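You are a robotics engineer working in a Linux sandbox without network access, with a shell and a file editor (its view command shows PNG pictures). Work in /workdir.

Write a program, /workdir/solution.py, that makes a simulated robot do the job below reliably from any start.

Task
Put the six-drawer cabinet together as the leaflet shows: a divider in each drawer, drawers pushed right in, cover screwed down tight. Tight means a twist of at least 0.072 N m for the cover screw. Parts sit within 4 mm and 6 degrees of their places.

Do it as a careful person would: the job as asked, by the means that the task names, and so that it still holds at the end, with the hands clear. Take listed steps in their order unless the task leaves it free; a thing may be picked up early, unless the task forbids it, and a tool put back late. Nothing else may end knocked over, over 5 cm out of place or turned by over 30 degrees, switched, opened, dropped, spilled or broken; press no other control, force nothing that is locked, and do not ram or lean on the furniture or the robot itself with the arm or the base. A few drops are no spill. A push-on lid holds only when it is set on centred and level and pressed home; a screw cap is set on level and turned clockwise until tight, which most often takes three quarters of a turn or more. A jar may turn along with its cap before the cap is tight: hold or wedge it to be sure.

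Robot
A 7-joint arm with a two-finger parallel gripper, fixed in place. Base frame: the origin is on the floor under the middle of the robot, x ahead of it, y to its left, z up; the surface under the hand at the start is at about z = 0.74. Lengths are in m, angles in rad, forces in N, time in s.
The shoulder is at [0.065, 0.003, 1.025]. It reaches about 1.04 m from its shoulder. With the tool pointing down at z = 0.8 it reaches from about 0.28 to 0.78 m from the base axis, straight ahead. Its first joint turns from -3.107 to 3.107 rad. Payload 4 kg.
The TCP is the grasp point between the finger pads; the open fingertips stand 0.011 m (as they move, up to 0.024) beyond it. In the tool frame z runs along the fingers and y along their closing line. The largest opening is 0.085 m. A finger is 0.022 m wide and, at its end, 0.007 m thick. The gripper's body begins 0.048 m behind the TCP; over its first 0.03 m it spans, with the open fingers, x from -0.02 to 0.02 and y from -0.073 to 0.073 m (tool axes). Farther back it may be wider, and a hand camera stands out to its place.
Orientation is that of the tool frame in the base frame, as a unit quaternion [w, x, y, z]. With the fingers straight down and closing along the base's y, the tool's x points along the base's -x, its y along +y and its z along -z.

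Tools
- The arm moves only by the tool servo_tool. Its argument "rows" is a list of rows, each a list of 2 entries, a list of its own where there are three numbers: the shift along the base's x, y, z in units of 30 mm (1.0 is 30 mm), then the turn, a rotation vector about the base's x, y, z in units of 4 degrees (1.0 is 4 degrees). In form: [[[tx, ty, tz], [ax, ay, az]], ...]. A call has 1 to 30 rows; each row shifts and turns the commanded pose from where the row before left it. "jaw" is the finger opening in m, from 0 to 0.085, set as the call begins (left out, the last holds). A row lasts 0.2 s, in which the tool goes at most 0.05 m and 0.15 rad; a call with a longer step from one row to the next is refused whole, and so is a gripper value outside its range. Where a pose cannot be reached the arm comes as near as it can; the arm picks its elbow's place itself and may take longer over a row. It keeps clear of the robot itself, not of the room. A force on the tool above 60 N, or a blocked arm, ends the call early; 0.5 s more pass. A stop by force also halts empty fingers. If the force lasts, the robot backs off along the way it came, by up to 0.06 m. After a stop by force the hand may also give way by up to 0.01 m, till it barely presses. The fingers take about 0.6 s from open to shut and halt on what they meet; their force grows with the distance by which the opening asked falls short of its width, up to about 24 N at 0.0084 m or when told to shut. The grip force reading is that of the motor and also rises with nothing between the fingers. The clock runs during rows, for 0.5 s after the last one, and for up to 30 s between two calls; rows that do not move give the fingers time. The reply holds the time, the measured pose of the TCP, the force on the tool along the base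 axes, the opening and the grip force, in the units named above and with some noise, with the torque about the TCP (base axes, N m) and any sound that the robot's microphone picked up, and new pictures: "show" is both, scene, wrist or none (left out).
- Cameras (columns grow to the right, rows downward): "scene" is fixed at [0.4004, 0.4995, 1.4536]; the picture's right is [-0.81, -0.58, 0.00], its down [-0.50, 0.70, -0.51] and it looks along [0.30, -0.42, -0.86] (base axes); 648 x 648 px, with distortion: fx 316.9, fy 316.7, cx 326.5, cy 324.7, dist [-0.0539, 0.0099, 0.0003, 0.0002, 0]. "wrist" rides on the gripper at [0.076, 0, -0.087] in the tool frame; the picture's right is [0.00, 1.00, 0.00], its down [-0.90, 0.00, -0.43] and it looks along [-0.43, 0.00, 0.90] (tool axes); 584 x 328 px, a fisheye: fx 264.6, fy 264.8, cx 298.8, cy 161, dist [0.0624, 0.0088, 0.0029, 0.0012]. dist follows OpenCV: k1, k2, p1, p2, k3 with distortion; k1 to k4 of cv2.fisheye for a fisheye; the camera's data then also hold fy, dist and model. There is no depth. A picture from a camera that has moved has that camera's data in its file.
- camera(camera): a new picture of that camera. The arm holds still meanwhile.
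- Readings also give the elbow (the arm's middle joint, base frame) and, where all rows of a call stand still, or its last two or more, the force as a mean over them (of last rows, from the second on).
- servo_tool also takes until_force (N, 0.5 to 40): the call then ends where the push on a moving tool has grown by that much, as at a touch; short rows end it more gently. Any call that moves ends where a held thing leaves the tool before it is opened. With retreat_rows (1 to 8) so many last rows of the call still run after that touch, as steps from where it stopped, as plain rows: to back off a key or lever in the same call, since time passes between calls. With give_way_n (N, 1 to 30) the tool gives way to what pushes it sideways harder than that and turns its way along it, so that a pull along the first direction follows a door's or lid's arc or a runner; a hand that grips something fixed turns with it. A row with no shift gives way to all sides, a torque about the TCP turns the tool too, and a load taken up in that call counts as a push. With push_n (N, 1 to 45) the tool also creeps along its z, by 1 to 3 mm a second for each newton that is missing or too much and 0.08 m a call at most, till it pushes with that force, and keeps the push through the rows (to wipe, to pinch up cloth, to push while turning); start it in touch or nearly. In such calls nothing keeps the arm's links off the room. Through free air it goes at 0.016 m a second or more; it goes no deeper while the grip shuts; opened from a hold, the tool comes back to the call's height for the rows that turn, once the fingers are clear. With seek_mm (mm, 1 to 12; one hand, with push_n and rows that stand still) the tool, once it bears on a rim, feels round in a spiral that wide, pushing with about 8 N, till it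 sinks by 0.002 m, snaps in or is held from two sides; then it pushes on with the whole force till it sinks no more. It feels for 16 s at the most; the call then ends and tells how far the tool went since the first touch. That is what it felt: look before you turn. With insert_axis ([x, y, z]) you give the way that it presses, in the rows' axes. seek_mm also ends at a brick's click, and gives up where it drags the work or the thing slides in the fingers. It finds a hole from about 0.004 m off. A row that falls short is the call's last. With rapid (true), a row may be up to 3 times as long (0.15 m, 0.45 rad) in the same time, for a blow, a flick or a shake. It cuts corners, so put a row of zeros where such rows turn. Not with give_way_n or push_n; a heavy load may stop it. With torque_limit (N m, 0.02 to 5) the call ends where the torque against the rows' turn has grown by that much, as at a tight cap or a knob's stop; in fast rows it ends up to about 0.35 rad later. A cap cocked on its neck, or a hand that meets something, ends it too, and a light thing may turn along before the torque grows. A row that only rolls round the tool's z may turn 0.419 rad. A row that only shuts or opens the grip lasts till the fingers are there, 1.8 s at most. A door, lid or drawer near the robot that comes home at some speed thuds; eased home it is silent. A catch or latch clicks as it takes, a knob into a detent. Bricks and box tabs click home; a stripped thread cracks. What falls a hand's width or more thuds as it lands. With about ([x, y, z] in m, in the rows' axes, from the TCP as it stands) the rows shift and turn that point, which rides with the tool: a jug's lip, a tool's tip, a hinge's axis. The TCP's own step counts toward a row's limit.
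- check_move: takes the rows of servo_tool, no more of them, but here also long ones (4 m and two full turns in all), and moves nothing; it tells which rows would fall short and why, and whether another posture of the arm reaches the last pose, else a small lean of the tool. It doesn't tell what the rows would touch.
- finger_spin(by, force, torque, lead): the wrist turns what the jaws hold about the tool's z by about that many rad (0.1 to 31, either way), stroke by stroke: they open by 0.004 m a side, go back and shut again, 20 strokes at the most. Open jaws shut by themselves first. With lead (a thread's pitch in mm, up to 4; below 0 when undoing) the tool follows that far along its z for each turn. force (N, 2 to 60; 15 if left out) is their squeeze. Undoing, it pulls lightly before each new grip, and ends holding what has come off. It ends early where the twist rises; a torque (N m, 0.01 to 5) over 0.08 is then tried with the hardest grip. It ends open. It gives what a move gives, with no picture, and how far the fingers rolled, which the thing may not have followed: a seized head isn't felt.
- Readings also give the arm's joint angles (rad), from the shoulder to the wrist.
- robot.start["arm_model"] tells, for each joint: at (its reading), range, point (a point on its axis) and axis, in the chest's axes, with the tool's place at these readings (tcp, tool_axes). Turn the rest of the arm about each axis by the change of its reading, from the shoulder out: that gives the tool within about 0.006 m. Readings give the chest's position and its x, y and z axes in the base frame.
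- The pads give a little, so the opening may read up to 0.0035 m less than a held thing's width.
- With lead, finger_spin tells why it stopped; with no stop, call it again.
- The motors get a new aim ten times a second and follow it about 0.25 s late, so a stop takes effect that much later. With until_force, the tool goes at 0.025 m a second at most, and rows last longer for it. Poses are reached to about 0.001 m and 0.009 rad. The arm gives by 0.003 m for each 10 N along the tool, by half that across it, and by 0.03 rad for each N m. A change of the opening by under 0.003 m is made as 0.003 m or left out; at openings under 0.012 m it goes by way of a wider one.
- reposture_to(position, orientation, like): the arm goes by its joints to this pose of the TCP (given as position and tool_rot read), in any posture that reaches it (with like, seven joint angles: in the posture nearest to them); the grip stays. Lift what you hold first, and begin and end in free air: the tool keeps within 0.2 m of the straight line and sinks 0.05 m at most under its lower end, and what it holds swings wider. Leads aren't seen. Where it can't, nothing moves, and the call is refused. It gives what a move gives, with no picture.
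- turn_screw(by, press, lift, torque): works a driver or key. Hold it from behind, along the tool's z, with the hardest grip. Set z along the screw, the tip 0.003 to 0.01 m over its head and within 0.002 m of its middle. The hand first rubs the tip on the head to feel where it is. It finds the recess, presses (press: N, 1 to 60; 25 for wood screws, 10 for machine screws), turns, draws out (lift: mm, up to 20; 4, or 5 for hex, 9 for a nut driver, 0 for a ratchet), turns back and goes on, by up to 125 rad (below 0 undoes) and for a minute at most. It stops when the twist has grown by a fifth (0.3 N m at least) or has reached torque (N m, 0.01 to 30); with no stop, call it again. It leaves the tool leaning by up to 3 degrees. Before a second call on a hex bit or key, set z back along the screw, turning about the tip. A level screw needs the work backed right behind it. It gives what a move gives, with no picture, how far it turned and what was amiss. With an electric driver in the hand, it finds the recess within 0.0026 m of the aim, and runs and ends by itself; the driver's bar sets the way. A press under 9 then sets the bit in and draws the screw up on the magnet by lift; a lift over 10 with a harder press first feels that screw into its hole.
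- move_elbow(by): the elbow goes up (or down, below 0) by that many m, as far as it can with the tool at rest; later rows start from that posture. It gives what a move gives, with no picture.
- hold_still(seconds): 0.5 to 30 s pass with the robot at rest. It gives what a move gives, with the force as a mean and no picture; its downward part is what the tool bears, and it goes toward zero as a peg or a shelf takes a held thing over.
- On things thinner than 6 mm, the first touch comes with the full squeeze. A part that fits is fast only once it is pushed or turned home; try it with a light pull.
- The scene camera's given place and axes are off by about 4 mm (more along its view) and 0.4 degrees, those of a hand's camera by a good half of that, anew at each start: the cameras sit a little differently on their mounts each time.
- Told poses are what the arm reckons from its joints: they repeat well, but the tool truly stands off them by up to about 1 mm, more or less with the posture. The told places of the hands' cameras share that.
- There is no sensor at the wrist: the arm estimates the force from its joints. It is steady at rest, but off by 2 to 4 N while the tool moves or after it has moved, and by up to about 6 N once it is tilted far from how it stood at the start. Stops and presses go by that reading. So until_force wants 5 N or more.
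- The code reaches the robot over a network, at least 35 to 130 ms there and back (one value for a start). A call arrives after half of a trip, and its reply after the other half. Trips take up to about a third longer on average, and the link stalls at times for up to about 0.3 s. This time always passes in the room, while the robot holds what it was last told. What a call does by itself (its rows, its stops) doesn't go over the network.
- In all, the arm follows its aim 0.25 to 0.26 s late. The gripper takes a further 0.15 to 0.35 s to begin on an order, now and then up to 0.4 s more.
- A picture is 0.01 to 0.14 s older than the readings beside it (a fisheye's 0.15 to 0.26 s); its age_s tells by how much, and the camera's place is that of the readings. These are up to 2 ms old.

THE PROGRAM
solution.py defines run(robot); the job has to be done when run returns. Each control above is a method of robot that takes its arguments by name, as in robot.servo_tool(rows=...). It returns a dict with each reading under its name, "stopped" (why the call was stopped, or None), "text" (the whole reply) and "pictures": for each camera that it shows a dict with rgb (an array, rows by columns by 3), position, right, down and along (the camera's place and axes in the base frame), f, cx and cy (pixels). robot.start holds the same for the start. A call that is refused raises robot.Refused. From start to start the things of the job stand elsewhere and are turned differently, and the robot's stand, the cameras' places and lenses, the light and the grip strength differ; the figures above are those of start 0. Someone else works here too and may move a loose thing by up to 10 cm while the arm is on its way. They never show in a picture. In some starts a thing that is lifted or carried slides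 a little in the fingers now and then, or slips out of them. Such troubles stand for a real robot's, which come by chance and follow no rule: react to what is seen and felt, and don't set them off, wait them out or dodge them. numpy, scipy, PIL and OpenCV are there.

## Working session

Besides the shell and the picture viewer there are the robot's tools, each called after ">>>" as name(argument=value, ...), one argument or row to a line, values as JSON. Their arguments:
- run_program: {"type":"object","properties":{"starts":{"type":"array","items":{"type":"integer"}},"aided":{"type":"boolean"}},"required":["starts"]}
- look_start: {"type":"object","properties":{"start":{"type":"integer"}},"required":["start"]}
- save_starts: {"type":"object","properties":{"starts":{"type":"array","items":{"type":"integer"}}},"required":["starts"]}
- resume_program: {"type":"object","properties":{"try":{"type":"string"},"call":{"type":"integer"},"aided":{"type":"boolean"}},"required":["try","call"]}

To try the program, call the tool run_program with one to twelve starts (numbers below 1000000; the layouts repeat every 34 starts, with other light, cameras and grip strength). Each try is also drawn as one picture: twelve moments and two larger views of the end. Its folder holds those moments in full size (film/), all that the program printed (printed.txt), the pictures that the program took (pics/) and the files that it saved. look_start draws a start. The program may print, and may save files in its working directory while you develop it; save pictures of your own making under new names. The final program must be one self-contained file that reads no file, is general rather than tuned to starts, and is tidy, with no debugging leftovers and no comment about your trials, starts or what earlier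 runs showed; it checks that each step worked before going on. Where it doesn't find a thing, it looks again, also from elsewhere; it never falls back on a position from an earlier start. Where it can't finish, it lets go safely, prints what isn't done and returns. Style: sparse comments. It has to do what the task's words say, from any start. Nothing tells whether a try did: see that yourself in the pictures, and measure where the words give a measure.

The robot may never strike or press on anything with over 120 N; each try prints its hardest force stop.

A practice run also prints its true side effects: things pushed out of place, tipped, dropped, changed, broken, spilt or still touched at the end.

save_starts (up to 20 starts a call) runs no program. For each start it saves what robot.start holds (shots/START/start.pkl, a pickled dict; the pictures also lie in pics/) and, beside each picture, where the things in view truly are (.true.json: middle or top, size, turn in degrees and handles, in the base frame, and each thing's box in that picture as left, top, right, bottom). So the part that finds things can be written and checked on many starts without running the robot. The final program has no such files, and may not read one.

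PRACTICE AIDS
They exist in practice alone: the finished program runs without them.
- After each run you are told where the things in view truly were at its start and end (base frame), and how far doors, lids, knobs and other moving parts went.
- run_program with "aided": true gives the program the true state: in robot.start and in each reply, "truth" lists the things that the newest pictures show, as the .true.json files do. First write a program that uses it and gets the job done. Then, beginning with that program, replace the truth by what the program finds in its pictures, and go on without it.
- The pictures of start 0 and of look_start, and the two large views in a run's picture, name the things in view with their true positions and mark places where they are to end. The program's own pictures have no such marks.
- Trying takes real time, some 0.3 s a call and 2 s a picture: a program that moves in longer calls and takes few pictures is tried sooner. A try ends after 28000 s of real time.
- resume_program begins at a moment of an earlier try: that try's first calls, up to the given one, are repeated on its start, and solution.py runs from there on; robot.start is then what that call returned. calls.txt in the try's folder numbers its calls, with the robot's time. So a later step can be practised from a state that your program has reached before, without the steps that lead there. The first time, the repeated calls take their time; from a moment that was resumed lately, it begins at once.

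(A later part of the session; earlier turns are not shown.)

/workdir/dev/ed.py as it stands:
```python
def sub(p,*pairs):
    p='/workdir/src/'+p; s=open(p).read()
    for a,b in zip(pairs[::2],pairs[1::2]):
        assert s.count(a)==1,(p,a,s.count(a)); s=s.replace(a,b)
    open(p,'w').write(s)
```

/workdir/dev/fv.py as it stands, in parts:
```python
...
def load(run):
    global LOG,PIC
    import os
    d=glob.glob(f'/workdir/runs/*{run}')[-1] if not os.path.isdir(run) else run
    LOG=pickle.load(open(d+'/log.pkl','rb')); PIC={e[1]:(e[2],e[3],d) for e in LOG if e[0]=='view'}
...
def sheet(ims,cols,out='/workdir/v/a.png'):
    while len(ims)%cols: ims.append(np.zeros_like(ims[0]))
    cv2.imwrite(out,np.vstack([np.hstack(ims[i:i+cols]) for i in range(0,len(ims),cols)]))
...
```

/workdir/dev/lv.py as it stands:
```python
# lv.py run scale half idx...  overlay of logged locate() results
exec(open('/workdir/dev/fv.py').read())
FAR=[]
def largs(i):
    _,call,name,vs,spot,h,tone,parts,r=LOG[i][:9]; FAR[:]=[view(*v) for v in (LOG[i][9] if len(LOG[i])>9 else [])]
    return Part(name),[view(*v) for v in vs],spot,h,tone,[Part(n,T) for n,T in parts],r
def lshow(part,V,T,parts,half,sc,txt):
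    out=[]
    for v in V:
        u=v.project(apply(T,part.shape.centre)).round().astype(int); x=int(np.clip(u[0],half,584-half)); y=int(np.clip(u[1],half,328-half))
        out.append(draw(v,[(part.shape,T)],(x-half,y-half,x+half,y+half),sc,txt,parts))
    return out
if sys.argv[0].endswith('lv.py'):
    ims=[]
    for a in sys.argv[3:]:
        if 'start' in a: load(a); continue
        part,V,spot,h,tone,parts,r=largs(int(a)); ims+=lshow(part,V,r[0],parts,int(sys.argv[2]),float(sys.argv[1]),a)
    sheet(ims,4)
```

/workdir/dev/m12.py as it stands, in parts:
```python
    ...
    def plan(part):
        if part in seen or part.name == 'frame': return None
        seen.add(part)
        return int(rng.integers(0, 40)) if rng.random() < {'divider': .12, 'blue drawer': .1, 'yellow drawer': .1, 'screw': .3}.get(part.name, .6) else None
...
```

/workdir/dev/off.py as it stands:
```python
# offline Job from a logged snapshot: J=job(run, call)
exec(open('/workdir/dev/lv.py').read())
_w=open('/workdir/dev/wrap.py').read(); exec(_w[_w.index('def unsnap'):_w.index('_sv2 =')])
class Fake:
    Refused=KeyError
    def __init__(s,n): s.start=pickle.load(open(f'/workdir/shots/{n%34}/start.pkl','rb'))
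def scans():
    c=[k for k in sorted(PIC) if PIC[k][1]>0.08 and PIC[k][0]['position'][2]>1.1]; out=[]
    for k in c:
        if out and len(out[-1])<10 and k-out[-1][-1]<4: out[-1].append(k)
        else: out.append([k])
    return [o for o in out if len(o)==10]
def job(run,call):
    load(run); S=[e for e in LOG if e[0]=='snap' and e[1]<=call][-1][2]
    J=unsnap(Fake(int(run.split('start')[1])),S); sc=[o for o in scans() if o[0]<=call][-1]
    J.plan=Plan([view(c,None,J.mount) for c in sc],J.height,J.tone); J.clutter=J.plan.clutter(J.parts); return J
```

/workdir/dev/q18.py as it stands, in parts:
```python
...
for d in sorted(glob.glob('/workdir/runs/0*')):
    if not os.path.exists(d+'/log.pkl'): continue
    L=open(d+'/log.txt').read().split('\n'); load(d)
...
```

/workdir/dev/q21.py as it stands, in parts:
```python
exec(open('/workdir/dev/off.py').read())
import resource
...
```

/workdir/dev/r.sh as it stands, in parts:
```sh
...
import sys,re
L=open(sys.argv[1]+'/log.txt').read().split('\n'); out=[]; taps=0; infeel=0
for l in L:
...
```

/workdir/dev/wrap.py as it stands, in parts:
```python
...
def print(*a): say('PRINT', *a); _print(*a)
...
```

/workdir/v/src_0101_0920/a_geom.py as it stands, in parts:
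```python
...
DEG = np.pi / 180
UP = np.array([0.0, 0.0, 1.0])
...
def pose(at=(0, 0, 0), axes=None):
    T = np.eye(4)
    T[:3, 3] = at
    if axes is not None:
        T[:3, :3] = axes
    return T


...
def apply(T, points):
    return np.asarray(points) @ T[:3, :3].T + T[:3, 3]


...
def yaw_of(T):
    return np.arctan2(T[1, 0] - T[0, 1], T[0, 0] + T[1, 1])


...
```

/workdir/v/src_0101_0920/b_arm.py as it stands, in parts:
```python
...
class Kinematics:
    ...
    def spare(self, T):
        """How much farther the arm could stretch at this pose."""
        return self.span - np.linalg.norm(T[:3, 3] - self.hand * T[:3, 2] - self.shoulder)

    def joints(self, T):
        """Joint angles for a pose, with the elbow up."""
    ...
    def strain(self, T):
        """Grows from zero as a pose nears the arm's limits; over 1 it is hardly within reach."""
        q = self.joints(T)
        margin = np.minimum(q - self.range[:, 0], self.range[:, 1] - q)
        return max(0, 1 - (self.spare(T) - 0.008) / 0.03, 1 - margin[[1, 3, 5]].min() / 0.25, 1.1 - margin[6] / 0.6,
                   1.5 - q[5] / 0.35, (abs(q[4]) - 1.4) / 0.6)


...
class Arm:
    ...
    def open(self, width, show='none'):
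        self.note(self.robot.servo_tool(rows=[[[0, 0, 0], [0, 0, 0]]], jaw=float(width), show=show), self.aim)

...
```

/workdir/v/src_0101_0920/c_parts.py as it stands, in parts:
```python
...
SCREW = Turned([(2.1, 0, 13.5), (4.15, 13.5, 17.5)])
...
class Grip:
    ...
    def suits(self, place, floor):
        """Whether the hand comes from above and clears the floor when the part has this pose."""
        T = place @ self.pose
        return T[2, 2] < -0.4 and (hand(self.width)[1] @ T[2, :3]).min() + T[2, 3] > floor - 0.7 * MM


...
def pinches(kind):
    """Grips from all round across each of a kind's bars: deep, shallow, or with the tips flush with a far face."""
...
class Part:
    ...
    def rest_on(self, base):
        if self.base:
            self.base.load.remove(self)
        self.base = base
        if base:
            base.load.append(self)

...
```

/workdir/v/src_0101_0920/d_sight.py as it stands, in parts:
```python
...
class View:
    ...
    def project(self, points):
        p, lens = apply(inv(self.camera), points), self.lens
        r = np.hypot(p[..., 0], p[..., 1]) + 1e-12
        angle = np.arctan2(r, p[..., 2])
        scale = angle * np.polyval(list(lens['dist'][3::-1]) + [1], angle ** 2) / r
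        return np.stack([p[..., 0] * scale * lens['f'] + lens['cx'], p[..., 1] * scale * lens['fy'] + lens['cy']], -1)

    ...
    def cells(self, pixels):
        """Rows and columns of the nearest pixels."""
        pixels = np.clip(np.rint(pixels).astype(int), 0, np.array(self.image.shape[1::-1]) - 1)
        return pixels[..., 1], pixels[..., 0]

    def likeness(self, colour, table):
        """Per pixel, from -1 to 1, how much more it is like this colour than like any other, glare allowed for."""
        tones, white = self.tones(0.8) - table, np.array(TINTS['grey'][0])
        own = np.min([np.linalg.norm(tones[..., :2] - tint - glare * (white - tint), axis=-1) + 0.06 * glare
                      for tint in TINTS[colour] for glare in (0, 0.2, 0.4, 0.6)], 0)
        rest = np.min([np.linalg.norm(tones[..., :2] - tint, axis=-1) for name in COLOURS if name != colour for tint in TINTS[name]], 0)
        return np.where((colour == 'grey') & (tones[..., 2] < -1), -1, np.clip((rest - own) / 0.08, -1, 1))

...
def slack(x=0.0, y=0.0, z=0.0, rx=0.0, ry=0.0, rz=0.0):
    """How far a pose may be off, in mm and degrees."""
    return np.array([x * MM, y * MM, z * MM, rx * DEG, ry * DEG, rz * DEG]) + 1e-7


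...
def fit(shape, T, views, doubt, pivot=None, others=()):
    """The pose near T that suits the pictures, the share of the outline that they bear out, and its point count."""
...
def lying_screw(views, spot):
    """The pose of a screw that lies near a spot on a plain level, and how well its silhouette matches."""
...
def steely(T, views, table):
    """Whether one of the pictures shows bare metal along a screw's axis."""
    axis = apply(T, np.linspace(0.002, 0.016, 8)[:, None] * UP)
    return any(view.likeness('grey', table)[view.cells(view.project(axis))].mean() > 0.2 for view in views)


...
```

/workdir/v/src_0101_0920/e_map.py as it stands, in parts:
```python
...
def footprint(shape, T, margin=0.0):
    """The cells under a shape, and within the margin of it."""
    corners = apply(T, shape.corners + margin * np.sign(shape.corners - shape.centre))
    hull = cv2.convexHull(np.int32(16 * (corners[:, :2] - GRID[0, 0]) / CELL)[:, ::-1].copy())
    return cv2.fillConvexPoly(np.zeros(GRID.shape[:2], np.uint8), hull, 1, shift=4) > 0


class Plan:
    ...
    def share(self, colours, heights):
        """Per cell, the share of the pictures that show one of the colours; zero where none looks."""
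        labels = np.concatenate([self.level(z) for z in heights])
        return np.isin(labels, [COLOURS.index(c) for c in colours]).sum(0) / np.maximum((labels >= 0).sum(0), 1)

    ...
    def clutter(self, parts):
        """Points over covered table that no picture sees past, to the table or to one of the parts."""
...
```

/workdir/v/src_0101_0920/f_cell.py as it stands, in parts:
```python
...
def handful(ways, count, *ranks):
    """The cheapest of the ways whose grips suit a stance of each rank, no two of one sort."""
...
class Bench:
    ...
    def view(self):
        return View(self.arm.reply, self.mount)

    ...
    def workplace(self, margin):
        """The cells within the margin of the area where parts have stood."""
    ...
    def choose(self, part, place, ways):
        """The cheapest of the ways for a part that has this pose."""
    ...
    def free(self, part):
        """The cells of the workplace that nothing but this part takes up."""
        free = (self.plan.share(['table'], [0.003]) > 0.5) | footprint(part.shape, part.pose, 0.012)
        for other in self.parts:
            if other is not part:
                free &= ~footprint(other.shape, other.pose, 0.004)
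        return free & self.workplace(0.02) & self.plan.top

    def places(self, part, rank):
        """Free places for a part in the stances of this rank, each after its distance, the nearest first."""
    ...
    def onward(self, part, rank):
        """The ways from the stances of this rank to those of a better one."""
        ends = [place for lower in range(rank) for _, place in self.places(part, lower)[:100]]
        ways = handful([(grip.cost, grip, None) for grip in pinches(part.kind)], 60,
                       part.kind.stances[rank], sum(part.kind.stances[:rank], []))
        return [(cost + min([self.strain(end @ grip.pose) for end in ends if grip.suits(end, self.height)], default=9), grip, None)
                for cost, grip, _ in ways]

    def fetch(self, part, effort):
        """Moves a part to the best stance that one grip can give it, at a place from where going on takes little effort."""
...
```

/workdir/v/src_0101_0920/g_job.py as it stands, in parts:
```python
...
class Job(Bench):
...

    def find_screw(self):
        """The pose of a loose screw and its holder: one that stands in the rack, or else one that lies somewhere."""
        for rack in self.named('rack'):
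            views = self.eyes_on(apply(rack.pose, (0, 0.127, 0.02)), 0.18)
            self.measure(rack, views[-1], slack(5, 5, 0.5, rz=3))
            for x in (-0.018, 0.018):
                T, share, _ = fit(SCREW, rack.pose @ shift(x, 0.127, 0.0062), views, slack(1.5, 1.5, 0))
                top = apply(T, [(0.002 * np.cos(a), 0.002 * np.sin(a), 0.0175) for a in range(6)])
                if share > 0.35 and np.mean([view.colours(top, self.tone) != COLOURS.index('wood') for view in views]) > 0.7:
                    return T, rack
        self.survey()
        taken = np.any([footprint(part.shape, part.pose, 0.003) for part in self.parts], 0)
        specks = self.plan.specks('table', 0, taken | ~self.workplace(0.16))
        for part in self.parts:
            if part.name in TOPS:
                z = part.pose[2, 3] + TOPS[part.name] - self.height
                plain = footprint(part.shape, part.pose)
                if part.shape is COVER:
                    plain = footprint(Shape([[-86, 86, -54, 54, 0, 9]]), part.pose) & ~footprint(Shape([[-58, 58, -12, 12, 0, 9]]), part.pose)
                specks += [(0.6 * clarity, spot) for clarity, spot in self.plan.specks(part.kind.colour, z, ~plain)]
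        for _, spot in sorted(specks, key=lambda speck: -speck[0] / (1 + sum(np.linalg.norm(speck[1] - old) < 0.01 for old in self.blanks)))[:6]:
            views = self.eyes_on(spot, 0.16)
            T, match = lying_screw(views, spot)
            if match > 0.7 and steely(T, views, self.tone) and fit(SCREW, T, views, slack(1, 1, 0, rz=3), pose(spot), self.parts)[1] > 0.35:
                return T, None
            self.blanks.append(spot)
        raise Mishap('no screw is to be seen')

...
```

```bash
cd /workdir && cat dev/lib.py | head -30; cat > dev/ly.py <<'E'
exec(open('/workdir/dev/off.py').read())
import re,os
ims=[]
for d in sorted(glob.glob('runs/02[5-9]*')+glob.glob('runs/03*')):
    if not os.path.exists(d+'/log.pkl'): continue
    L=open(d+'/log.txt').read().split('\n'); load(d); S=[e for e in LOG if e[0]=='snap']
    if not S: continue
    S=S[-1][2]; state=0
    for l in L:
        t=l[11:].strip()
        if t.startswith('find_screw'): state=1
        if t.startswith(('take','fetch')): state=0
        if state and t.startswith('lying'):
            c=int(l[:4]); xy=eval(t[6:t.index(']')+1]); cs=[k for k in sorted(PIC) if k<=c][-2:]
            try: vs=[view(k,None,S['mount']) for k in cs]
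            except Exception as e: continue
            spot=np.r_[xy,S['height']]; T,m=lying_screw(vs,spot)
            if abs(m-float(t.split()[-1]))>0.08: note='(level?)'
            else: note=''
            axis = apply(T, np.linspace(0.002, 0.016, 8)[:, None] * UP)
            st=max(v.likeness('grey', S['tone'])[v.cells(v.project(axis))].mean() for v in vs)
            r=fit(SCREW,T,vs,slack(1,1,0,rz=3),pose(spot))
            print(len(ims),d[5:],c,xy,'m%.2f st%.2f fit%.2f'%(m,st,r[1]),note)
            u=np.rint(vs[0].project(spot)).astype(int); im=np.pad(vs[0].image,((30,30),(30,30),(0,0)))[u[1]:u[1]+60,u[0]:u[0]+60,::-1]
            im=cv2.resize(np.uint8(im),(120,120),interpolation=cv2.INTER_CUBIC) if im.shape[:2]==(60,60) else np.zeros((120,120,3),np.uint8)
            cv2.putText(im,str(len(ims)),(2,14),0,0.5,(0,0,255),1); ims.append(im)
sheet(ims,10)
E
python dev/ly.py
```

```text
import sys,pickle,glob,json,time
for f in sorted(glob.glob('/workdir/src/*.py')): exec(compile(open(f).read(),f,'exec'))
np.set_printoptions(precision=3,suppress=True,linewidth=170)
def truth(s):
    T={}
    for c in ('scene','wrist'):
        for t in json.load(open(f'/workdir/shots/{s%34}/pics/000_{c}.true.json'))['things']: T[(t['name'],tuple(t['centre']))]=t
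    out=[]
    for t in T.values():
        n=t['name']; P=flat(t['centre'][0],t['centre'][1],.74,t['yaw']*DEG)
        k={'cabinet frame':'frame','cabinet back panel':'panel','cabinet shelf':'shelf','cabinet cover':'cover','blue plastic drawer':'blue','yellow plastic drawer':'yellow','white divider':'divider'}.get(n,n)
        if k in('blue','yellow'): P=P@shift(y=.0065)
        if k in('panel','divider'): P=P@shift(z=.005)
        out.append((k,P))
    return out
SH=dict(frame=FRAME,panel=PANEL,shelf=SHELF,cover=COVER,blue=DRAWER,yellow=DRAWER,divider=DIVIDER)

def mkview(p,w,mount=MOUNT):
    ax=Rotation.from_matrix(np.stack([p['right'],p['down'],p['along']],1)).as_matrix()
    return View(dict(pictures=dict(wrist=p),width=w,position=p.get('tcp',(pose(p['position'],ax)@inv(MOUNT))[:3,3])),mount)
0 025_start0 523 [0.754, 0.198] m0.81 st1.00 fit0.60 
1 025_start0 552 [0.7516, -0.3485] m0.76 st-0.34 fit0.60 
2 025_start0 583 [0.7489, -0.3495] m0.68 st0.00 fit0.51 
3 025_start0 587 [0.754, 0.1975] m0.85 st1.00 fit0.67 
4 025_start0 618 [0.754, 0.198] m0.83 st1.00 fit0.56 
5 025_start0 648 [0.7511, -0.3495] m0.67 st0.04 fit0.52 
6 025_start0 651 [0.754, 0.198] m0.83 st1.00 fit0.60 
7 025_start0 679 [0.754, 0.198] m0.85 st0.95 fit0.64 
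8 025_start0 710 [0.754, 0.198] m0.83 st0.88 fit0.60 
9 025_start0 739 [0.7546, -0.349] m0.67 st-0.94 fit0.54 
10 025_start0 742 [0.7535, 0.1975] m0.85 st0.99 fit0.52 
11 027_start6 581 [0.6811, 0.0045] m0.50 st-1.00 fit0.15 (level?)
12 027_start6 585 [0.5915, 0.0194] m0.59 st-1.00 fit0.18 
13 027_start6 588 [0.7395, 0.1241] m0.80 st1.00 fit0.67 
14 027_start6 747 [0.452, 0.106] m0.82 st1.00 fit0.68 
15 027_start9 505 [0.5475, 0.0955] m0.63 st-1.00 fit0.14 
16 027_start9 509 [0.6285, 0.058] m0.48 st-1.00 fit0.17 (level?)
17 027_start9 512 [0.8035, 0.1956] m0.82 st0.73 fit0.65 
18 027_start9 543 [0.7294, -0.359] m0.70 st-0.75 fit0.35 
19 027_start9 666 [0.803, 0.1956] m0.83 st0.47 fit0.62 
20 027_start9 696 [0.803, 0.1956] m0.82 st0.58 fit0.63 
21 029_start10 447 [0.6595, 0.0765] m0.82 st1.00 fit0.66 
22 029_start10 576 [0.6061, -0.4305] m0.70 st-0.91 fit0.43 
23 029_start10 580 [0.7579, 0.082] m0.81 st1.00 fit0.64 
24 029_start7 489 [0.7465, 0.0684] m0.79 st1.00 fit0.58 
25 029_start7 493 [0.6094, -0.022] m0.80 st1.00 fit0.46 
26 029_start7 497 [0.6354, -0.542] m0.70 st-0.75 fit0.31 
27 029_start7 500 [0.664, -0.1499] m0.74 st-1.00 fit0.19 
28 029_start7 503 [0.5465, -0.3105] m0.60 st-1.00 fit0.30 
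29 029_start7 507 [0.5545, -0.4314] m0.66 st-1.00 fit0.28 (level?)
30 029_start7 544 [0.637, 0.1036] m0.65 st-1.00 fit0.31 
31 029_start7 548 [0.5169, -0.4445] m0.57 st-1.00 fit0.30 
32 029_start7 551 [0.7465, 0.0684] m0.80 st1.00 fit0.51 
33 029_start7 555 [0.6226, 0.059] m0.59 st-1.00 fit0.29 
34 029_start7 559 [0.634, 0.1146] m0.67 st-1.00 fit0.43 
35 029_start7 563 [0.6505, -0.0646] m0.67 st-0.94 fit0.31 
36 029_start7 658 [0.548, -0.3191] m0.62 st-1.00 fit0.25 
37 029_start7 662 [0.475, 0.0744] m0.69 st-1.00 fit0.50 
38 029_start7 666 [0.4415, 0.0669] m0.75 st-1.00 fit0.45 
39 029_start7 670 [0.6061, 0.0555] m0.65 st-1.00 fit0.23 
40 029_start7 674 [0.5085, 0.0799] m0.73 st-1.00 fit0.37 
41 029_start7 678 [0.6064, -0.022] m0.79 st0.75 fit0.53 
42 029_start7 720 [0.443, 0.0624] m0.71 st-1.00 fit0.36 
43 029_start7 724 [0.6364, -0.5425] m0.69 st-0.75 fit0.36 
44 029_start7 728 [0.4835, 0.0401] m0.73 st-1.00 fit0.40 
45 029_start7 732 [0.4345, 0.0369] m0.66 st-1.00 fit0.38 
46 029_start7 736 [0.5505, -0.3681] m0.68 st-1.00 fit0.33 
47 029_start7 740 [0.4185, 0.0241] m0.70 st-1.00 fit0.38 
48 029_start7 779 [0.6545, -0.0844] m0.66 st-1.00 fit0.25 
49 029_start7 783 [0.5525, -0.4016] m0.66 st-1.00 fit0.26 
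50 029_start7 787 [0.644, 0.0709] m0.62 st-1.00 fit0.26 
51 029_start7 790 [0.5814, 0.0525] m0.71 st-1.00 fit0.33 (level?)
52 029_start7 793 [0.508, 0.0809] m0.74 st-1.00 fit0.38 
53 029_start7 797 [0.322, -0.4746] m0.64 st1.00 fit0.16 
54 029_start7 829 [0.6595, -0.1119] m0.63 st-1.00 fit0.31 
55 029_start7 833 [0.551, -0.3601] m0.67 st-1.00 fit0.32 
56 029_start7 837 [0.508, 0.0809] m0.73 st-1.00 fit0.38 
57 029_start7 841 [0.549, -0.3471] m0.69 st-1.00 fit0.34 
58 029_start7 845 [0.54, 0.0936] m0.70 st-1.00 fit0.42 
59 029_start7 849 [0.5405, 0.0926] m0.73 st-1.00 fit0.42 
60 029_start7 889 [0.484, 0.0406] m0.72 st-1.00 fit0.37 
61 029_start7 893 [0.551, 0.0466] m0.69 st-1.00 fit0.34 
62 029_start7 897 [0.6595, -0.1124] m0.66 st-1.00 fit0.24 
63 029_start7 900 [0.5246, 0.0375] m0.71 st-1.00 fit0.29 
64 029_start7 903 [0.4185, 0.0079] m0.73 st-1.00 fit0.13 (level?)
65 029_start7 907 [0.6515, -0.1105] m0.51 st-1.00 fit0.08 (level?)
66 029_start7 940 [0.6455, 0.0734] m0.64 st-1.00 fit0.33 
67 029_start7 944 [0.4755, 0.0724] m0.70 st-1.00 fit0.36 
68 029_start7 948 [0.406, 0.0176] m0.68 st-1.00 fit0.24 
69 029_start7 952 [0.396, 0.0564] m0.67 st-0.85 fit0.08 
70 029_start7 956 [0.6505, -0.0629] m0.67 st-1.00 fit0.27 
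71 029_start7 960 [0.6359, -0.5425] m0.69 st-1.00 fit0.35 
72 029_start7 990 [0.6575, -0.0999] m0.64 st-1.00 fit0.23 
73 029_start7 994 [0.5525, -0.3996] m0.68 st-1.00 fit0.30 
74 029_start7 998 [0.5165, 0.0491] m0.70 st-1.00 fit0.38 
75 029_start7 1002 [0.55, 0.0561] m0.69 st-1.00 fit0.37 
76 029_start7 1006 [0.5866, 0.052] m0.71 st-1.00 fit0.25 
77 029_start7 1009 [0.5141, -0.188] m0.43 st-1.00 fit0.24 (level?)
78 029_start7 1055 [0.6436, -0.1725] m0.44 st1.00 fit0.14 (level?)
79 029_start7 1059 [0.451, 0.0316] m0.67 st-1.00 fit0.29 
80 029_start7 1063 [0.4745, 0.0261] m0.72 st-1.00 fit0.27 
81 029_start7 1066 [0.5149, 0.035] m0.68 st-1.00 fit0.31 
82 029_start7 1069 [0.5415, 0.0881] m0.72 st-1.00 fit0.43 
83 029_start7 1073 [0.526, -0.3134] m0.70 st-1.00 fit0.31 
84 029_start7 1120 [0.5725, 0.1029] m0.73 st-1.00 fit0.47 
85 029_start7 1124 [0.5535, -0.4159] m0.69 st-1.00 fit0.27 
86 029_start7 1128 [0.6331, 0.0595] m0.71 st-1.00 fit0.31 
87 029_start7 1132 [0.55, 0.0571] m0.73 st-1.00 fit0.44 
88 029_start7 1136 [0.5815, 0.0679] m0.71 st-1.00 fit0.40 
89 029_start7 1140 [0.652, -0.0639] m0.63 st-1.00 fit0.26 
90 029_start7 1186 [0.484, 0.0401] m0.66 st-1.00 fit0.35 
91 029_start7 1190 [0.666, -0.1561] m0.70 st-1.00 fit0.27 
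92 029_start7 1194 [0.6019, -0.024] m0.79 st0.50 fit0.48 
93 029_start7 1198 [0.6139, 0.0545] m0.74 st-1.00 fit0.23 (level?)
94 029_start7 1202 [0.5455, -0.31] m0.62 st-1.00 fit0.22 
95 029_start7 1206 [0.6355, 0.1111] m0.69 st-1.00 fit0.40 
96 029_start8 528 [0.785, 0.1096] m0.80 st0.77 fit0.59 
97 029_start9 450 [0.8025, 0.1956] m0.80 st0.96 fit0.52 
98 029_start9 489 [0.7294, -0.359] m0.70 st-0.76 fit0.38 
99 029_start9 493 [0.8035, 0.2046] m0.83 st1.00 fit0.61 
100 029_start9 531 [0.8035, 0.2126] m0.85 st1.00 fit0.59 
101 029_start9 572 [0.8015, 0.22] m0.79 st1.00 fit0.58 
102 029_start9 576 [0.6295, 0.122] m0.56 st-1.00 fit0.19 (level?)
103 036_start15 649 [0.7314, 0.043] m0.82 st0.73 fit0.57 
104 036_start16 824 [0.7445, 0.1865] m0.70 st0.70 fit0.60 
105 036_start16 828 [0.6301, -0.3165] m0.66 st0.03 fit0.51 
106 036_start16 832 [0.674, -0.1229] m0.66 st-1.00 fit0.20 
107 036_start16 835 [0.633, -0.1944] m0.63 st-1.00 fit0.36 
108 036_start16 838 [0.5635, -0.0145] m0.69 st-1.00 fit0.26 
109 036_start16 842 [0.656, -0.1669] m0.64 st-1.00 fit0.37 
110 036_start16 873 [0.6615, -0.0871] m0.66 st-1.00 fit0.44 
111 036_start16 877 [0.7435, 0.186] m0.73 st0.80 fit0.60 
112 036_start17 553 [0.6815, -0.427] m0.71 st-0.75 fit0.41 
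113 036_start17 557 [0.8219, 0.1735] m0.65 st0.84 fit0.24 
114 036_start17 561 [0.669, -0.1025] m0.69 st0.45 fit0.34 
115 036_start17 565 [0.699, 0.2115] m0.63 st-1.00 fit0.30 
116 036_start17 569 [0.7015, 0.2056] m0.64 st-1.00 fit0.30 
117 036_start17 573 [0.6085, -0.1705] m0.65 st-1.00 fit0.31 
118 036_start17 604 [0.67, -0.102] m0.70 st-0.61 fit0.31 
119 036_start17 608 [0.702, 0.1841] m0.56 st-1.00 fit0.29 
120 036_start17 612 [0.85, 0.237] m0.74 st1.00 fit0.63 
121 036_start17 646 [0.8505, 0.2375] m0.73 st1.00 fit0.67 
122 036_start17 681 [0.8505, 0.237] m0.72 st1.00 fit0.69 
123 036_start18 578 [0.6475, -0.0374] m0.68 st-0.65 fit0.15 
124 036_start18 582 [0.6624, -0.528] m0.65 st0.25 fit0.35 
125 036_start18 586 [0.648, -0.0431] m0.74 st-1.00 fit0.29 
126 036_start18 590 [0.7029, 0.0205] m0.81 st1.00 fit0.60 
127 036_start18 641 [0.5301, 0.058] m0.56 st-1.00 fit0.28 (level?)
128 036_start18 643 [0.3829, -0.4825] m0.79 st-1.00 fit0.29 
129 036_start18 647 [0.6945, 0.0306] m0.78 st0.62 fit0.59 
```

View /workdir/v/a.png

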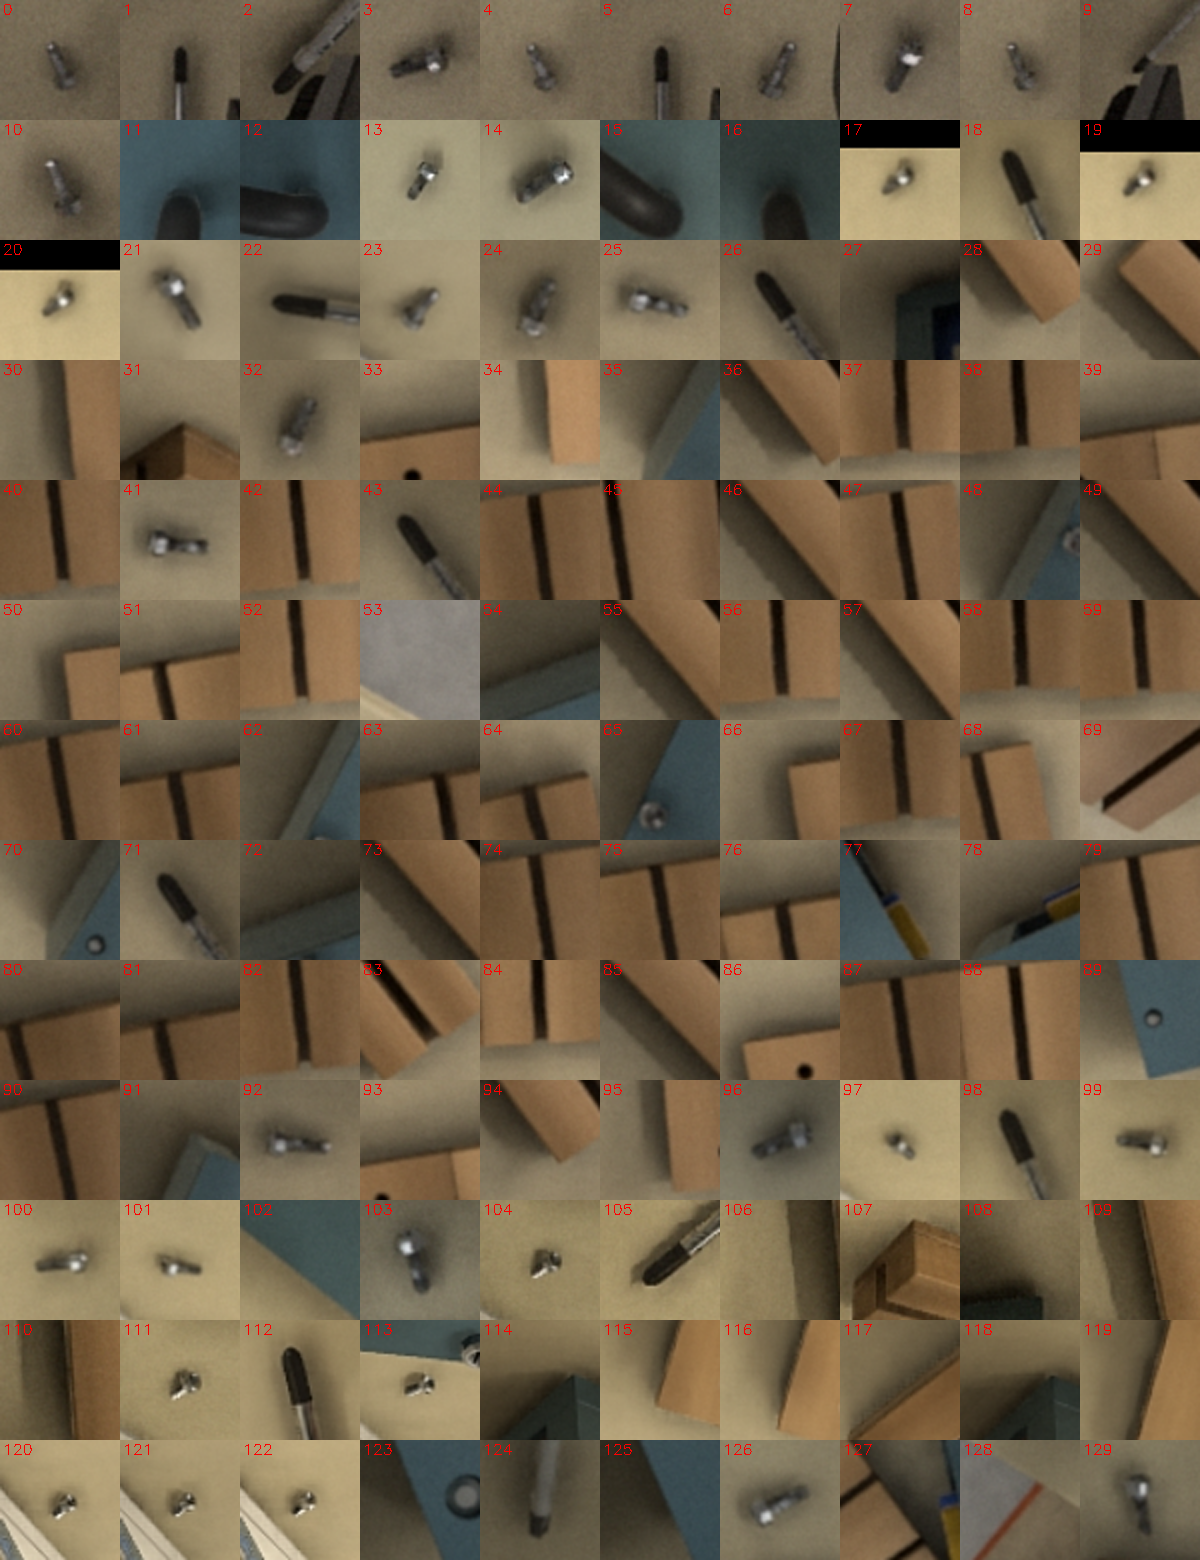

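```bash
cd /workdir && python - <<'E'
exec(open('dev/ed.py').read())
sub('g_job.py', "if match > 0.7 and steely(T, views, self.tone) and fit(SCREW, T, views, slack(1, 1, 0, rz=3), pose(spot), self.parts)[1] > 0.35:",
"share = fit(SCREW, T, views, slack(1, 1, 0, rz=3), pose(spot), self.parts)[1]\n            if match + share > 1.13 and steely(T, views, self.tone):")
E
cat > /tmp/a.py <<'E'
exec(open('/workdir/dev/off.py').read())
load('036_start17')
J=job('036_start17',612)
for e in LOG:
    if e[0]=='call' and (613<=e[1]<=616 or 683<=e[1]<=690):
        r=e[4]; w,x,y,z=r['tool_rot']; T=pose(r['position'],Rotation.from_quat([x,y,z,w]).as_matrix())
        print(e[1],len(e[3]['rows']),np.array(r['position']),T[:3,2],np.array(r['joint angles']),J.arm.kin.joints(T),round(J.arm.kin.spare(T),3),round(J.arm.kin.strain(T),2),r['stopped'])
print(J.arm.kin.range)
E
python /tmp/a.py; sed -n '/^ 22[0-9] /p;/^ 23[0-9] /p;/^ 24[0-9] /p;/^ 2[56][0-9] /p' runs/036_start18/log.txt | cut -c1-250
```

```text
613 30 [0.809 0.196 0.803] [ 0.498  0.499 -0.709] [-0.058  1.07  -0.253  1.255 -0.915  0.386  1.569] [ 0.07   1.049  0.     1.261 -1.227  0.514  1.73 ] 0.138 0.03 None
614 1 [0.81  0.196 0.803] [ 0.498  0.499 -0.709] [-0.056  1.07  -0.253  1.253 -0.915  0.386  1.567] [ 0.07   1.049  0.     1.26  -1.225  0.515  1.728] 0.138 0.03 None
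615 30 [0.833 0.213 0.801] [ 0.166  0.299 -0.94 ] [ 0.18   1.456  0.679  0.04  -0.951  1.44  -0.457] [ 0.165  1.465  0.     0.034 -0.274  1.425 -0.465] 0.0 1.26 None
616 4 [0.826 0.208 0.801] [ 0.295  0.375 -0.879] [ 0.281  1.194  0.466  0.78  -0.942  1.     0.36 ] [ 0.135  1.174  0.     0.767 -0.446  0.879  0.182] 0.052 0 None
683 30 [0.817 0.209 0.814] [ 0.381  0.321 -0.867] [ 0.269  1.075  0.25   0.984 -0.716  0.74  -2.19 ] [ 0.169  1.072  0.     0.976 -0.415  0.677 -2.343] 0.084 0 None
684 2 [0.817 0.209 0.814] [ 0.382  0.32  -0.867] [ 0.271  1.073  0.25   0.984 -0.716  0.74  -2.19 ] [ 0.171  1.071  0.     0.976 -0.411  0.676 -2.347] 0.084 0 None
685 3 [0.825 0.22  0.792] [ 0.405  0.289 -0.868] [ 0.312  1.117  0.286  0.969 -0.728  0.688 -2.288] [ 0.201  1.112  0.     0.958 -0.356  0.619 -2.483] 0.081 0.15 None
686 7 [0.836 0.227 0.771] [ 0.405  0.289 -0.868] [ 0.314  1.176  0.29   0.902 -0.731  0.689 -2.307] [ 0.208  1.172  0.     0.892 -0.348  0.623 -2.496] 0.07 0.17 None
687 1 [0.839 0.229 0.768] [ 0.406  0.287 -0.868] [ 0.314  1.19   0.295  0.88  -0.73   0.696 -2.316] [ 0.211  1.185  0.     0.872 -0.34   0.628 -2.507] 0.067 0.19 None
688 2 [0.839 0.229 0.766] [ 0.405  0.289 -0.868] [ 0.314  1.194  0.293  0.881 -0.73   0.693 -2.314] [ 0.21   1.189  0.     0.869 -0.344  0.628 -2.503] 0.067 0.18 None
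689 1 [0.839 0.229 0.766] [ 0.405  0.289 -0.868] [ 0.314  1.192  0.293  0.881 -0.73   0.693 -2.314] [ 0.21   1.189  0.     0.869 -0.344  0.629 -2.503] 0.067 0.18 None
690 5 [0.839 0.229 0.801] [ 0.407  0.288 -0.867] [ 0.323  1.145  0.316  0.873 -0.712  0.749 -2.347] [ 0.212  1.138  0.     0.865 -0.318  0.677 -2.535] 0.066 0.24 None
[[-3.054  3.054]
 [-2.199  2.199]
 [-3.054  3.054]
 [ 0.035  2.531]
 [-3.054  3.054]
 [-2.042  2.042]
 [-3.054  3.054]]
 221   585 hunt shelf
 225   606 LOCATE 703 shelf spot [568.0, -70.0, 801.0] at [552.2, -65.6, 807.1] up [0.0, 0.01, 1.0] merit 0.65 7s
 225   606 found frame 0.66(553,-67,151) cover 0.85(487,-320,82) yello 0.62(484,248,-88) yello 0.65(648,341,-67) yello 0.64(679,163,-89) rack 0.74(565,79,-90) stand 0.76(600,-335,89)
 225   606 fetch shelf 
 225   606 drag shelf
 228   647   touch row 12 z77.2
 231   655   MISHAP in drag the arm was stopped: it fell short
 231   655 recover 
 243   682 hunt shelf
 247   704 LOCATE 763 shelf spot [568.0, -38.0, 807.0] at [534.7, -32.2, 806.5] up [-0.0, 0.0, 1.0] merit 0.62 7s
 247   704 found frame 0.28(553,-67,151) cover 0.86(487,-319,82) yello 0.65(484,248,-88) yello 0.60(648,341,-67) yello 0.61(679,163,-89) rack 0.71(565,88,-93) stand 0.71(600,-335,89)
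 247   704 fetch shelf 
 247   704 transfer shelf 0 w3 c0.09 (2, 270, 1) 
 247   704 take shelf w3 c0.09 (2, 270, 1)
 248   725    fit 767 SHELF (-0.0 0.2 0.6 | -0.3 -0.2 -0.0) 0.73/748
 257   734    settle 0.73 -> 0.26 in 6
 259   736    HELD 792 SHELF (0.1 0.0 -1.1 | -0.1 0.2 -0.1) 0.69/568
 260   738 set_down 
 261   743    HELD 798 SHELF (-0.2 -0.1 0.4 | -0.1 -0.1 0.2) 0.68/567
 263   747 release 
 265   750    fit 808 SHELF (0.5 0.3 -0.0 | -0.0 0.0 0.1) 0.77/748
 265   750 inspect 
 268   765    fit 818 whole49 (1.2 0.2 0.0 | 0.0 -0.0 -2.3) 0.09/660
 268   765   MISHAP in inspect the frame is not where it was
 268   765 recover 
```

```bash
cd /workdir && cat > /tmp/a.py <<'E'
exec(open('/workdir/dev/off.py').read())
def setup(run,call,name):
    J=job(run,call); e=[e for e in LOG if e[0]=='locate' and e[1]<=call][-1]
    p=[q for q in J.kit if q.name==name and (q.fallen or True)][0]; p.pose=e[8][0]; p.fallen=True; p.rest_on(None)
    if p not in J.parts: J.parts.append(p)
    J.clutter=J.plan.clutter(J.parts); J.transfer=lambda part,rank,g,pl: print('transfer',rank,g.sort,apply(pl,part.shape.centre),round(yaw_of(pl)/DEG)); J.drag=lambda p: print('drag')
    return J,p
if __name__=='__main__':
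  J,p=setup('036_start16',46,'back panel')
  ways=J.onward(p,2); print(sorted([(round(w[0],2),w[1].sort) for w in ways])[:30])
  pl=J.places(p,2); print(len(pl))
  res=[]
  for far,place in pl:
    c,g,_=J.choose(p,place,ways); res.append((round(c,2),round(far,2),apply(place,p.shape.centre)[:2].round(3).tolist(),round(yaw_of(place)/DEG),g and g.sort))
  print(*sorted(res,key=lambda r:r[0])[:12],sep='\n'); print(*res[:6],sep='\n')
  im=np.uint8(J.free(p))*120+np.uint8(J.workplace(0.02))*60+np.uint8(J.plan.top)*60
  J2,p2=setup('036_start18',225,'shelf'); 
  starts=[J2.choose(p2,p2.pose,[(g.cost,g,None)]) for g in pinches(p2.kind)]; print(sorted([(round(c,2),g.sort) for c,g,_ in starts if g])[:8]); print([len(J2.places(p2,r)) for r in range(3)])
  im2=np.uint8(J2.free(p2))*120+np.uint8(J2.workplace(0.02))*60+np.uint8(J2.plan.top)*60
  cv2.imwrite('v/a.png',cv2.resize(np.hstack([im,im2])[::-1,::-1],None,fx=1.5,fy=1.5))
E
time python /tmp/a.py
```

```text
[(np.float64(1.59), (1, 30, 1)), (np.float64(1.59), (1, 150, 0)), (np.float64(1.59), (1, 210, 1)), (np.float64(1.59), (1, 330, 0)), (np.float64(2.76), (1, 45, 0)), (np.float64(2.76), (1, 45, 1)), (np.float64(2.76), (1, 135, 0)), (np.float64(2.76), (1, 135, 1)), (np.float64(2.76), (1, 225, 0)), (np.float64(2.76), (1, 225, 1)), (np.float64(2.76), (1, 315, 0)), (np.float64(2.76), (1, 315, 1)), (np.float64(2.94), (1, 60, 0)), (np.float64(2.94), (1, 60, 1)), (np.float64(2.94), (1, 120, 0)), (np.float64(2.94), (1, 120, 1)), (np.float64(2.94), (1, 240, 0)), (np.float64(2.94), (1, 240, 1)), (np.float64(2.94), (1, 300, 0)), (np.float64(2.94), (1, 300, 1))]
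64
(np.float64(1.7), np.float64(0.26), [0.72, 0.07], -101, (1, 210, 1))
(np.float64(1.7), np.float64(0.27), [0.72, 0.05], -101, (1, 210, 1))
(np.float64(1.7), np.float64(0.29), [0.72, 0.07], 79, (1, 330, 0))
(np.float64(1.7), np.float64(0.3), [0.72, 0.05], 79, (1, 330, 0))
(np.float64(1.83), np.float64(0.25), [0.72, 0.03], -93, (1, 150, 0))
(np.float64(1.83), np.float64(0.33), [0.72, 0.03], 87, (1, 30, 1))
(np.float64(1.91), np.float64(0.24), [0.7, 0.05], -116, (1, 210, 1))
(np.float64(1.91), np.float64(0.29), [0.7, 0.05], 64, (1, 330, 0))
(np.float64(2.07), np.float64(0.26), [0.72, 0.01], -93, (1, 150, 0))
(np.float64(2.07), np.float64(0.34), [0.72, 0.01], 87, (1, 30, 1))
(np.float64(2.86), np.float64(0.27), [0.72, -0.01], -93, (1, 135, 0))
(np.float64(2.86), np.float64(0.28), [0.72, -0.01], -78, (1, 45, 1))
(np.float64(1.91), np.float64(0.24), [0.7, 0.05], -116, (1, 210, 1))
(np.float64(1.83), np.float64(0.25), [0.72, 0.03], -93, (1, 150, 0))
(np.float64(3.04), np.float64(0.26), [0.7, 0.01], -78, (1, 60, 1))
(np.float64(2.07), np.float64(0.26), [0.72, 0.01], -93, (1, 150, 0))
(np.float64(1.7), np.float64(0.26), [0.72, 0.07], -101, (1, 210, 1))
(np.float64(3.77), np.float64(0.26), [0.72, 0.03], -78, (1, 60, 1))
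[(np.float64(0.14), (2, 270, 0)), (np.float64(0.15), (0, 270, 0)), (np.float64(0.15), (1, 270, 0)), (np.float64(0.17), (2, 255, 0)), (np.float64(0.18), (0, 255, 0)), (np.float64(0.18), (0, 270, 1)), (np.float64(0.18), (1, 255, 0)), (np.float64(0.18), (1, 270, 1))]
[0, 296, 0]
real	0m29.698s
user	0m32.660s
sys	0m0.312s
```

View /workdir/v/a.png

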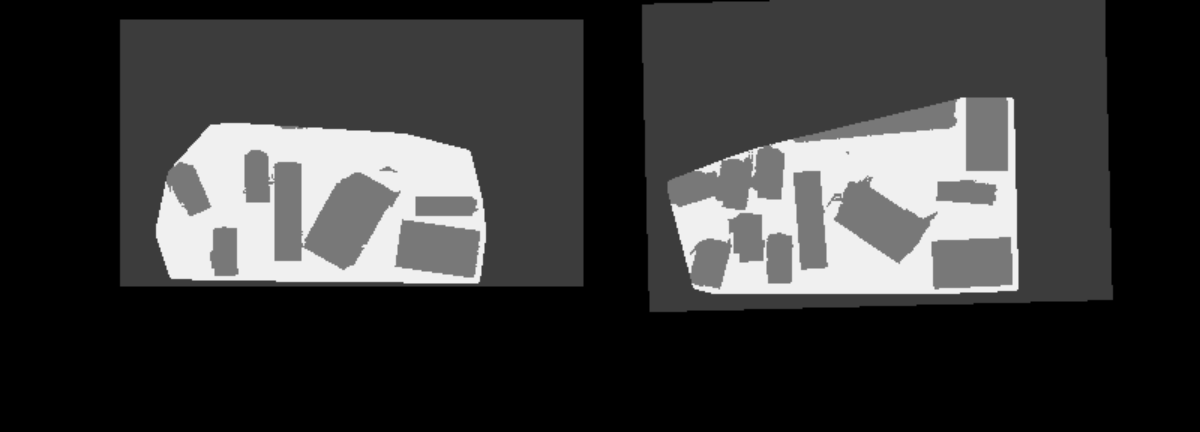

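```bash
cd /workdir && python - <<'E'
exec(open('dev/ed.py').read())
sub('f_cell.py', """        free = (self.plan.share(['table'], [0.003]) > 0.5) | footprint(part.shape, part.pose, 0.012)
""", """        free = np.all([self.plan.share(['table'], [z]) > 0.5 for z in (0.003, 0.009)], 0)
        free |= footprint(part.shape, part.pose, 0.012)
""", "return free & self.workplace(0.02) & self.plan.top", "return free & (self.workplace(0.02) & self.plan.top | self.workplace(0.15) & ndimage.binary_erosion(self.plan.top, iterations=10))")
E
cat > /tmp/b.py <<'E'
__name__='x'
exec(open('/tmp/a.py').read())
J,p=setup('036_start16',66,'back panel')
starts=[J.choose(p,p.pose,[(g.cost,g,None)]) for g in pinches(p.kind)]; starts=[s for s in starts if s[0]<3]
us=handful(starts,30,p.kind.stances[1]); print([(round(c,2),g.sort) for c,g,_ in us])
print(sorted([(round(c,2),g.sort) for c,g,_ in starts])[:20])
for g in pinches(p.kind):
    if g.sort in [(1,210,1),(1,330,0),(1,150,0),(1,30,1)] and g.suits(p.pose,J.height+0.0) : print(g.sort,round(g.cost,2),J.choose(p,p.pose,[(g.cost,g,None)])[0], any(g.suits(s,0) for s in p.kind.stances[1]))
print(p.pose, J.height)
t=time.time(); J.fetch(p,lambda pl:0); print(time.time()-t)
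J2,p2=setup('036_start18',225,'shelf'); print([len(J2.places(p2,r)) for r in range(3)]); J2.fetch(p2,lambda pl:0)
ims=[np.uint8(j.free(q))*120+np.uint8(j.workplace(0.02))*60+np.uint8(j.plan.top)*60 for j,q in ((J,p),(J2,p2))]
cv2.imwrite('v/a.png',cv2.resize(np.hstack(ims)[::-1,::-1],None,fx=1.5,fy=1.5))
E
time python /tmp/b.py
```

```text
[(np.float64(0.52), (1, 240, 0)), (np.float64(0.55), (1, 240, 1)), (np.float64(0.56), (1, 225, 1)), (np.float64(0.74), (1, 210, 1)), (np.float64(0.89), (1, 225, 0)), (np.float64(2.72), (1, 300, 1)), (np.float64(2.82), (1, 300, 0))]
[(np.float64(0.26), (1, 270, 0)), (np.float64(0.34), (1, 255, 1)), (np.float64(0.36), (1, 255, 0)), (np.float64(0.39), (1, 270, 1)), (np.float64(0.44), (1, 270, 0)), (np.float64(0.45), (1, 270, 0)), (np.float64(0.52), (1, 240, 0)), (np.float64(0.53), (1, 255, 1)), (np.float64(0.53), (1, 255, 1)), (np.float64(0.55), (1, 240, 1)), (np.float64(0.55), (1, 255, 0)), (np.float64(0.55), (1, 255, 0)), (np.float64(0.56), (1, 225, 1)), (np.float64(0.57), (1, 285, 0)), (np.float64(0.58), (1, 225, 1)), (np.float64(0.59), (1, 270, 1)), (np.float64(0.64), (1, 270, 0)), (np.float64(0.67), (1, 240, 0)), (np.float64(0.68), (1, 240, 0)), (np.float64(0.7), (1, 240, 1))]
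(1, 210, 1) 1.22 1.4350272582084727 False
(1, 210, 1) 1.02 1.2527083371567107 True
(1, 210, 1) 0.81 1.0689871887364737 True
(1, 210, 1) 0.61 0.8873248192035643 True
(1, 210, 1) 0.44 0.7405451871649953 True
(1, 210, 1) 0.53 0.8429098532238022 True
(1, 210, 1) 0.73 1.0492420602938282 True
(1, 210, 1) 0.92 1.2546858461846606 True
(1, 210, 1) 1.13 1.9890894670800494 True
(1, 330, 0) 1.13 inf True
(1, 330, 0) 0.92 inf True
(1, 330, 0) 0.73 inf True
(1, 330, 0) 0.53 inf True
(1, 330, 0) 0.44 inf True
(1, 330, 0) 0.61 inf True
(1, 330, 0) 0.81 inf True
(1, 330, 0) 1.02 inf True
(1, 330, 0) 1.22 inf False
[[-0.437  0.008 -0.899  0.732]
 [-0.899 -0.004  0.437  0.034]
 [-0.     1.     0.008  0.741]
 [ 0.     0.     0.     1.   ]] 0.7393219277133608
transfer 2 (1, 270, 0) [0.7   0.05  0.741] -116
2.5707879066467285
[232, 2624, 232]
transfer 0 (2, 255, 0) [ 0.7   -0.33   0.757] 90
real	0m30.346s
user	0m33.405s
sys	0m0.291s
```

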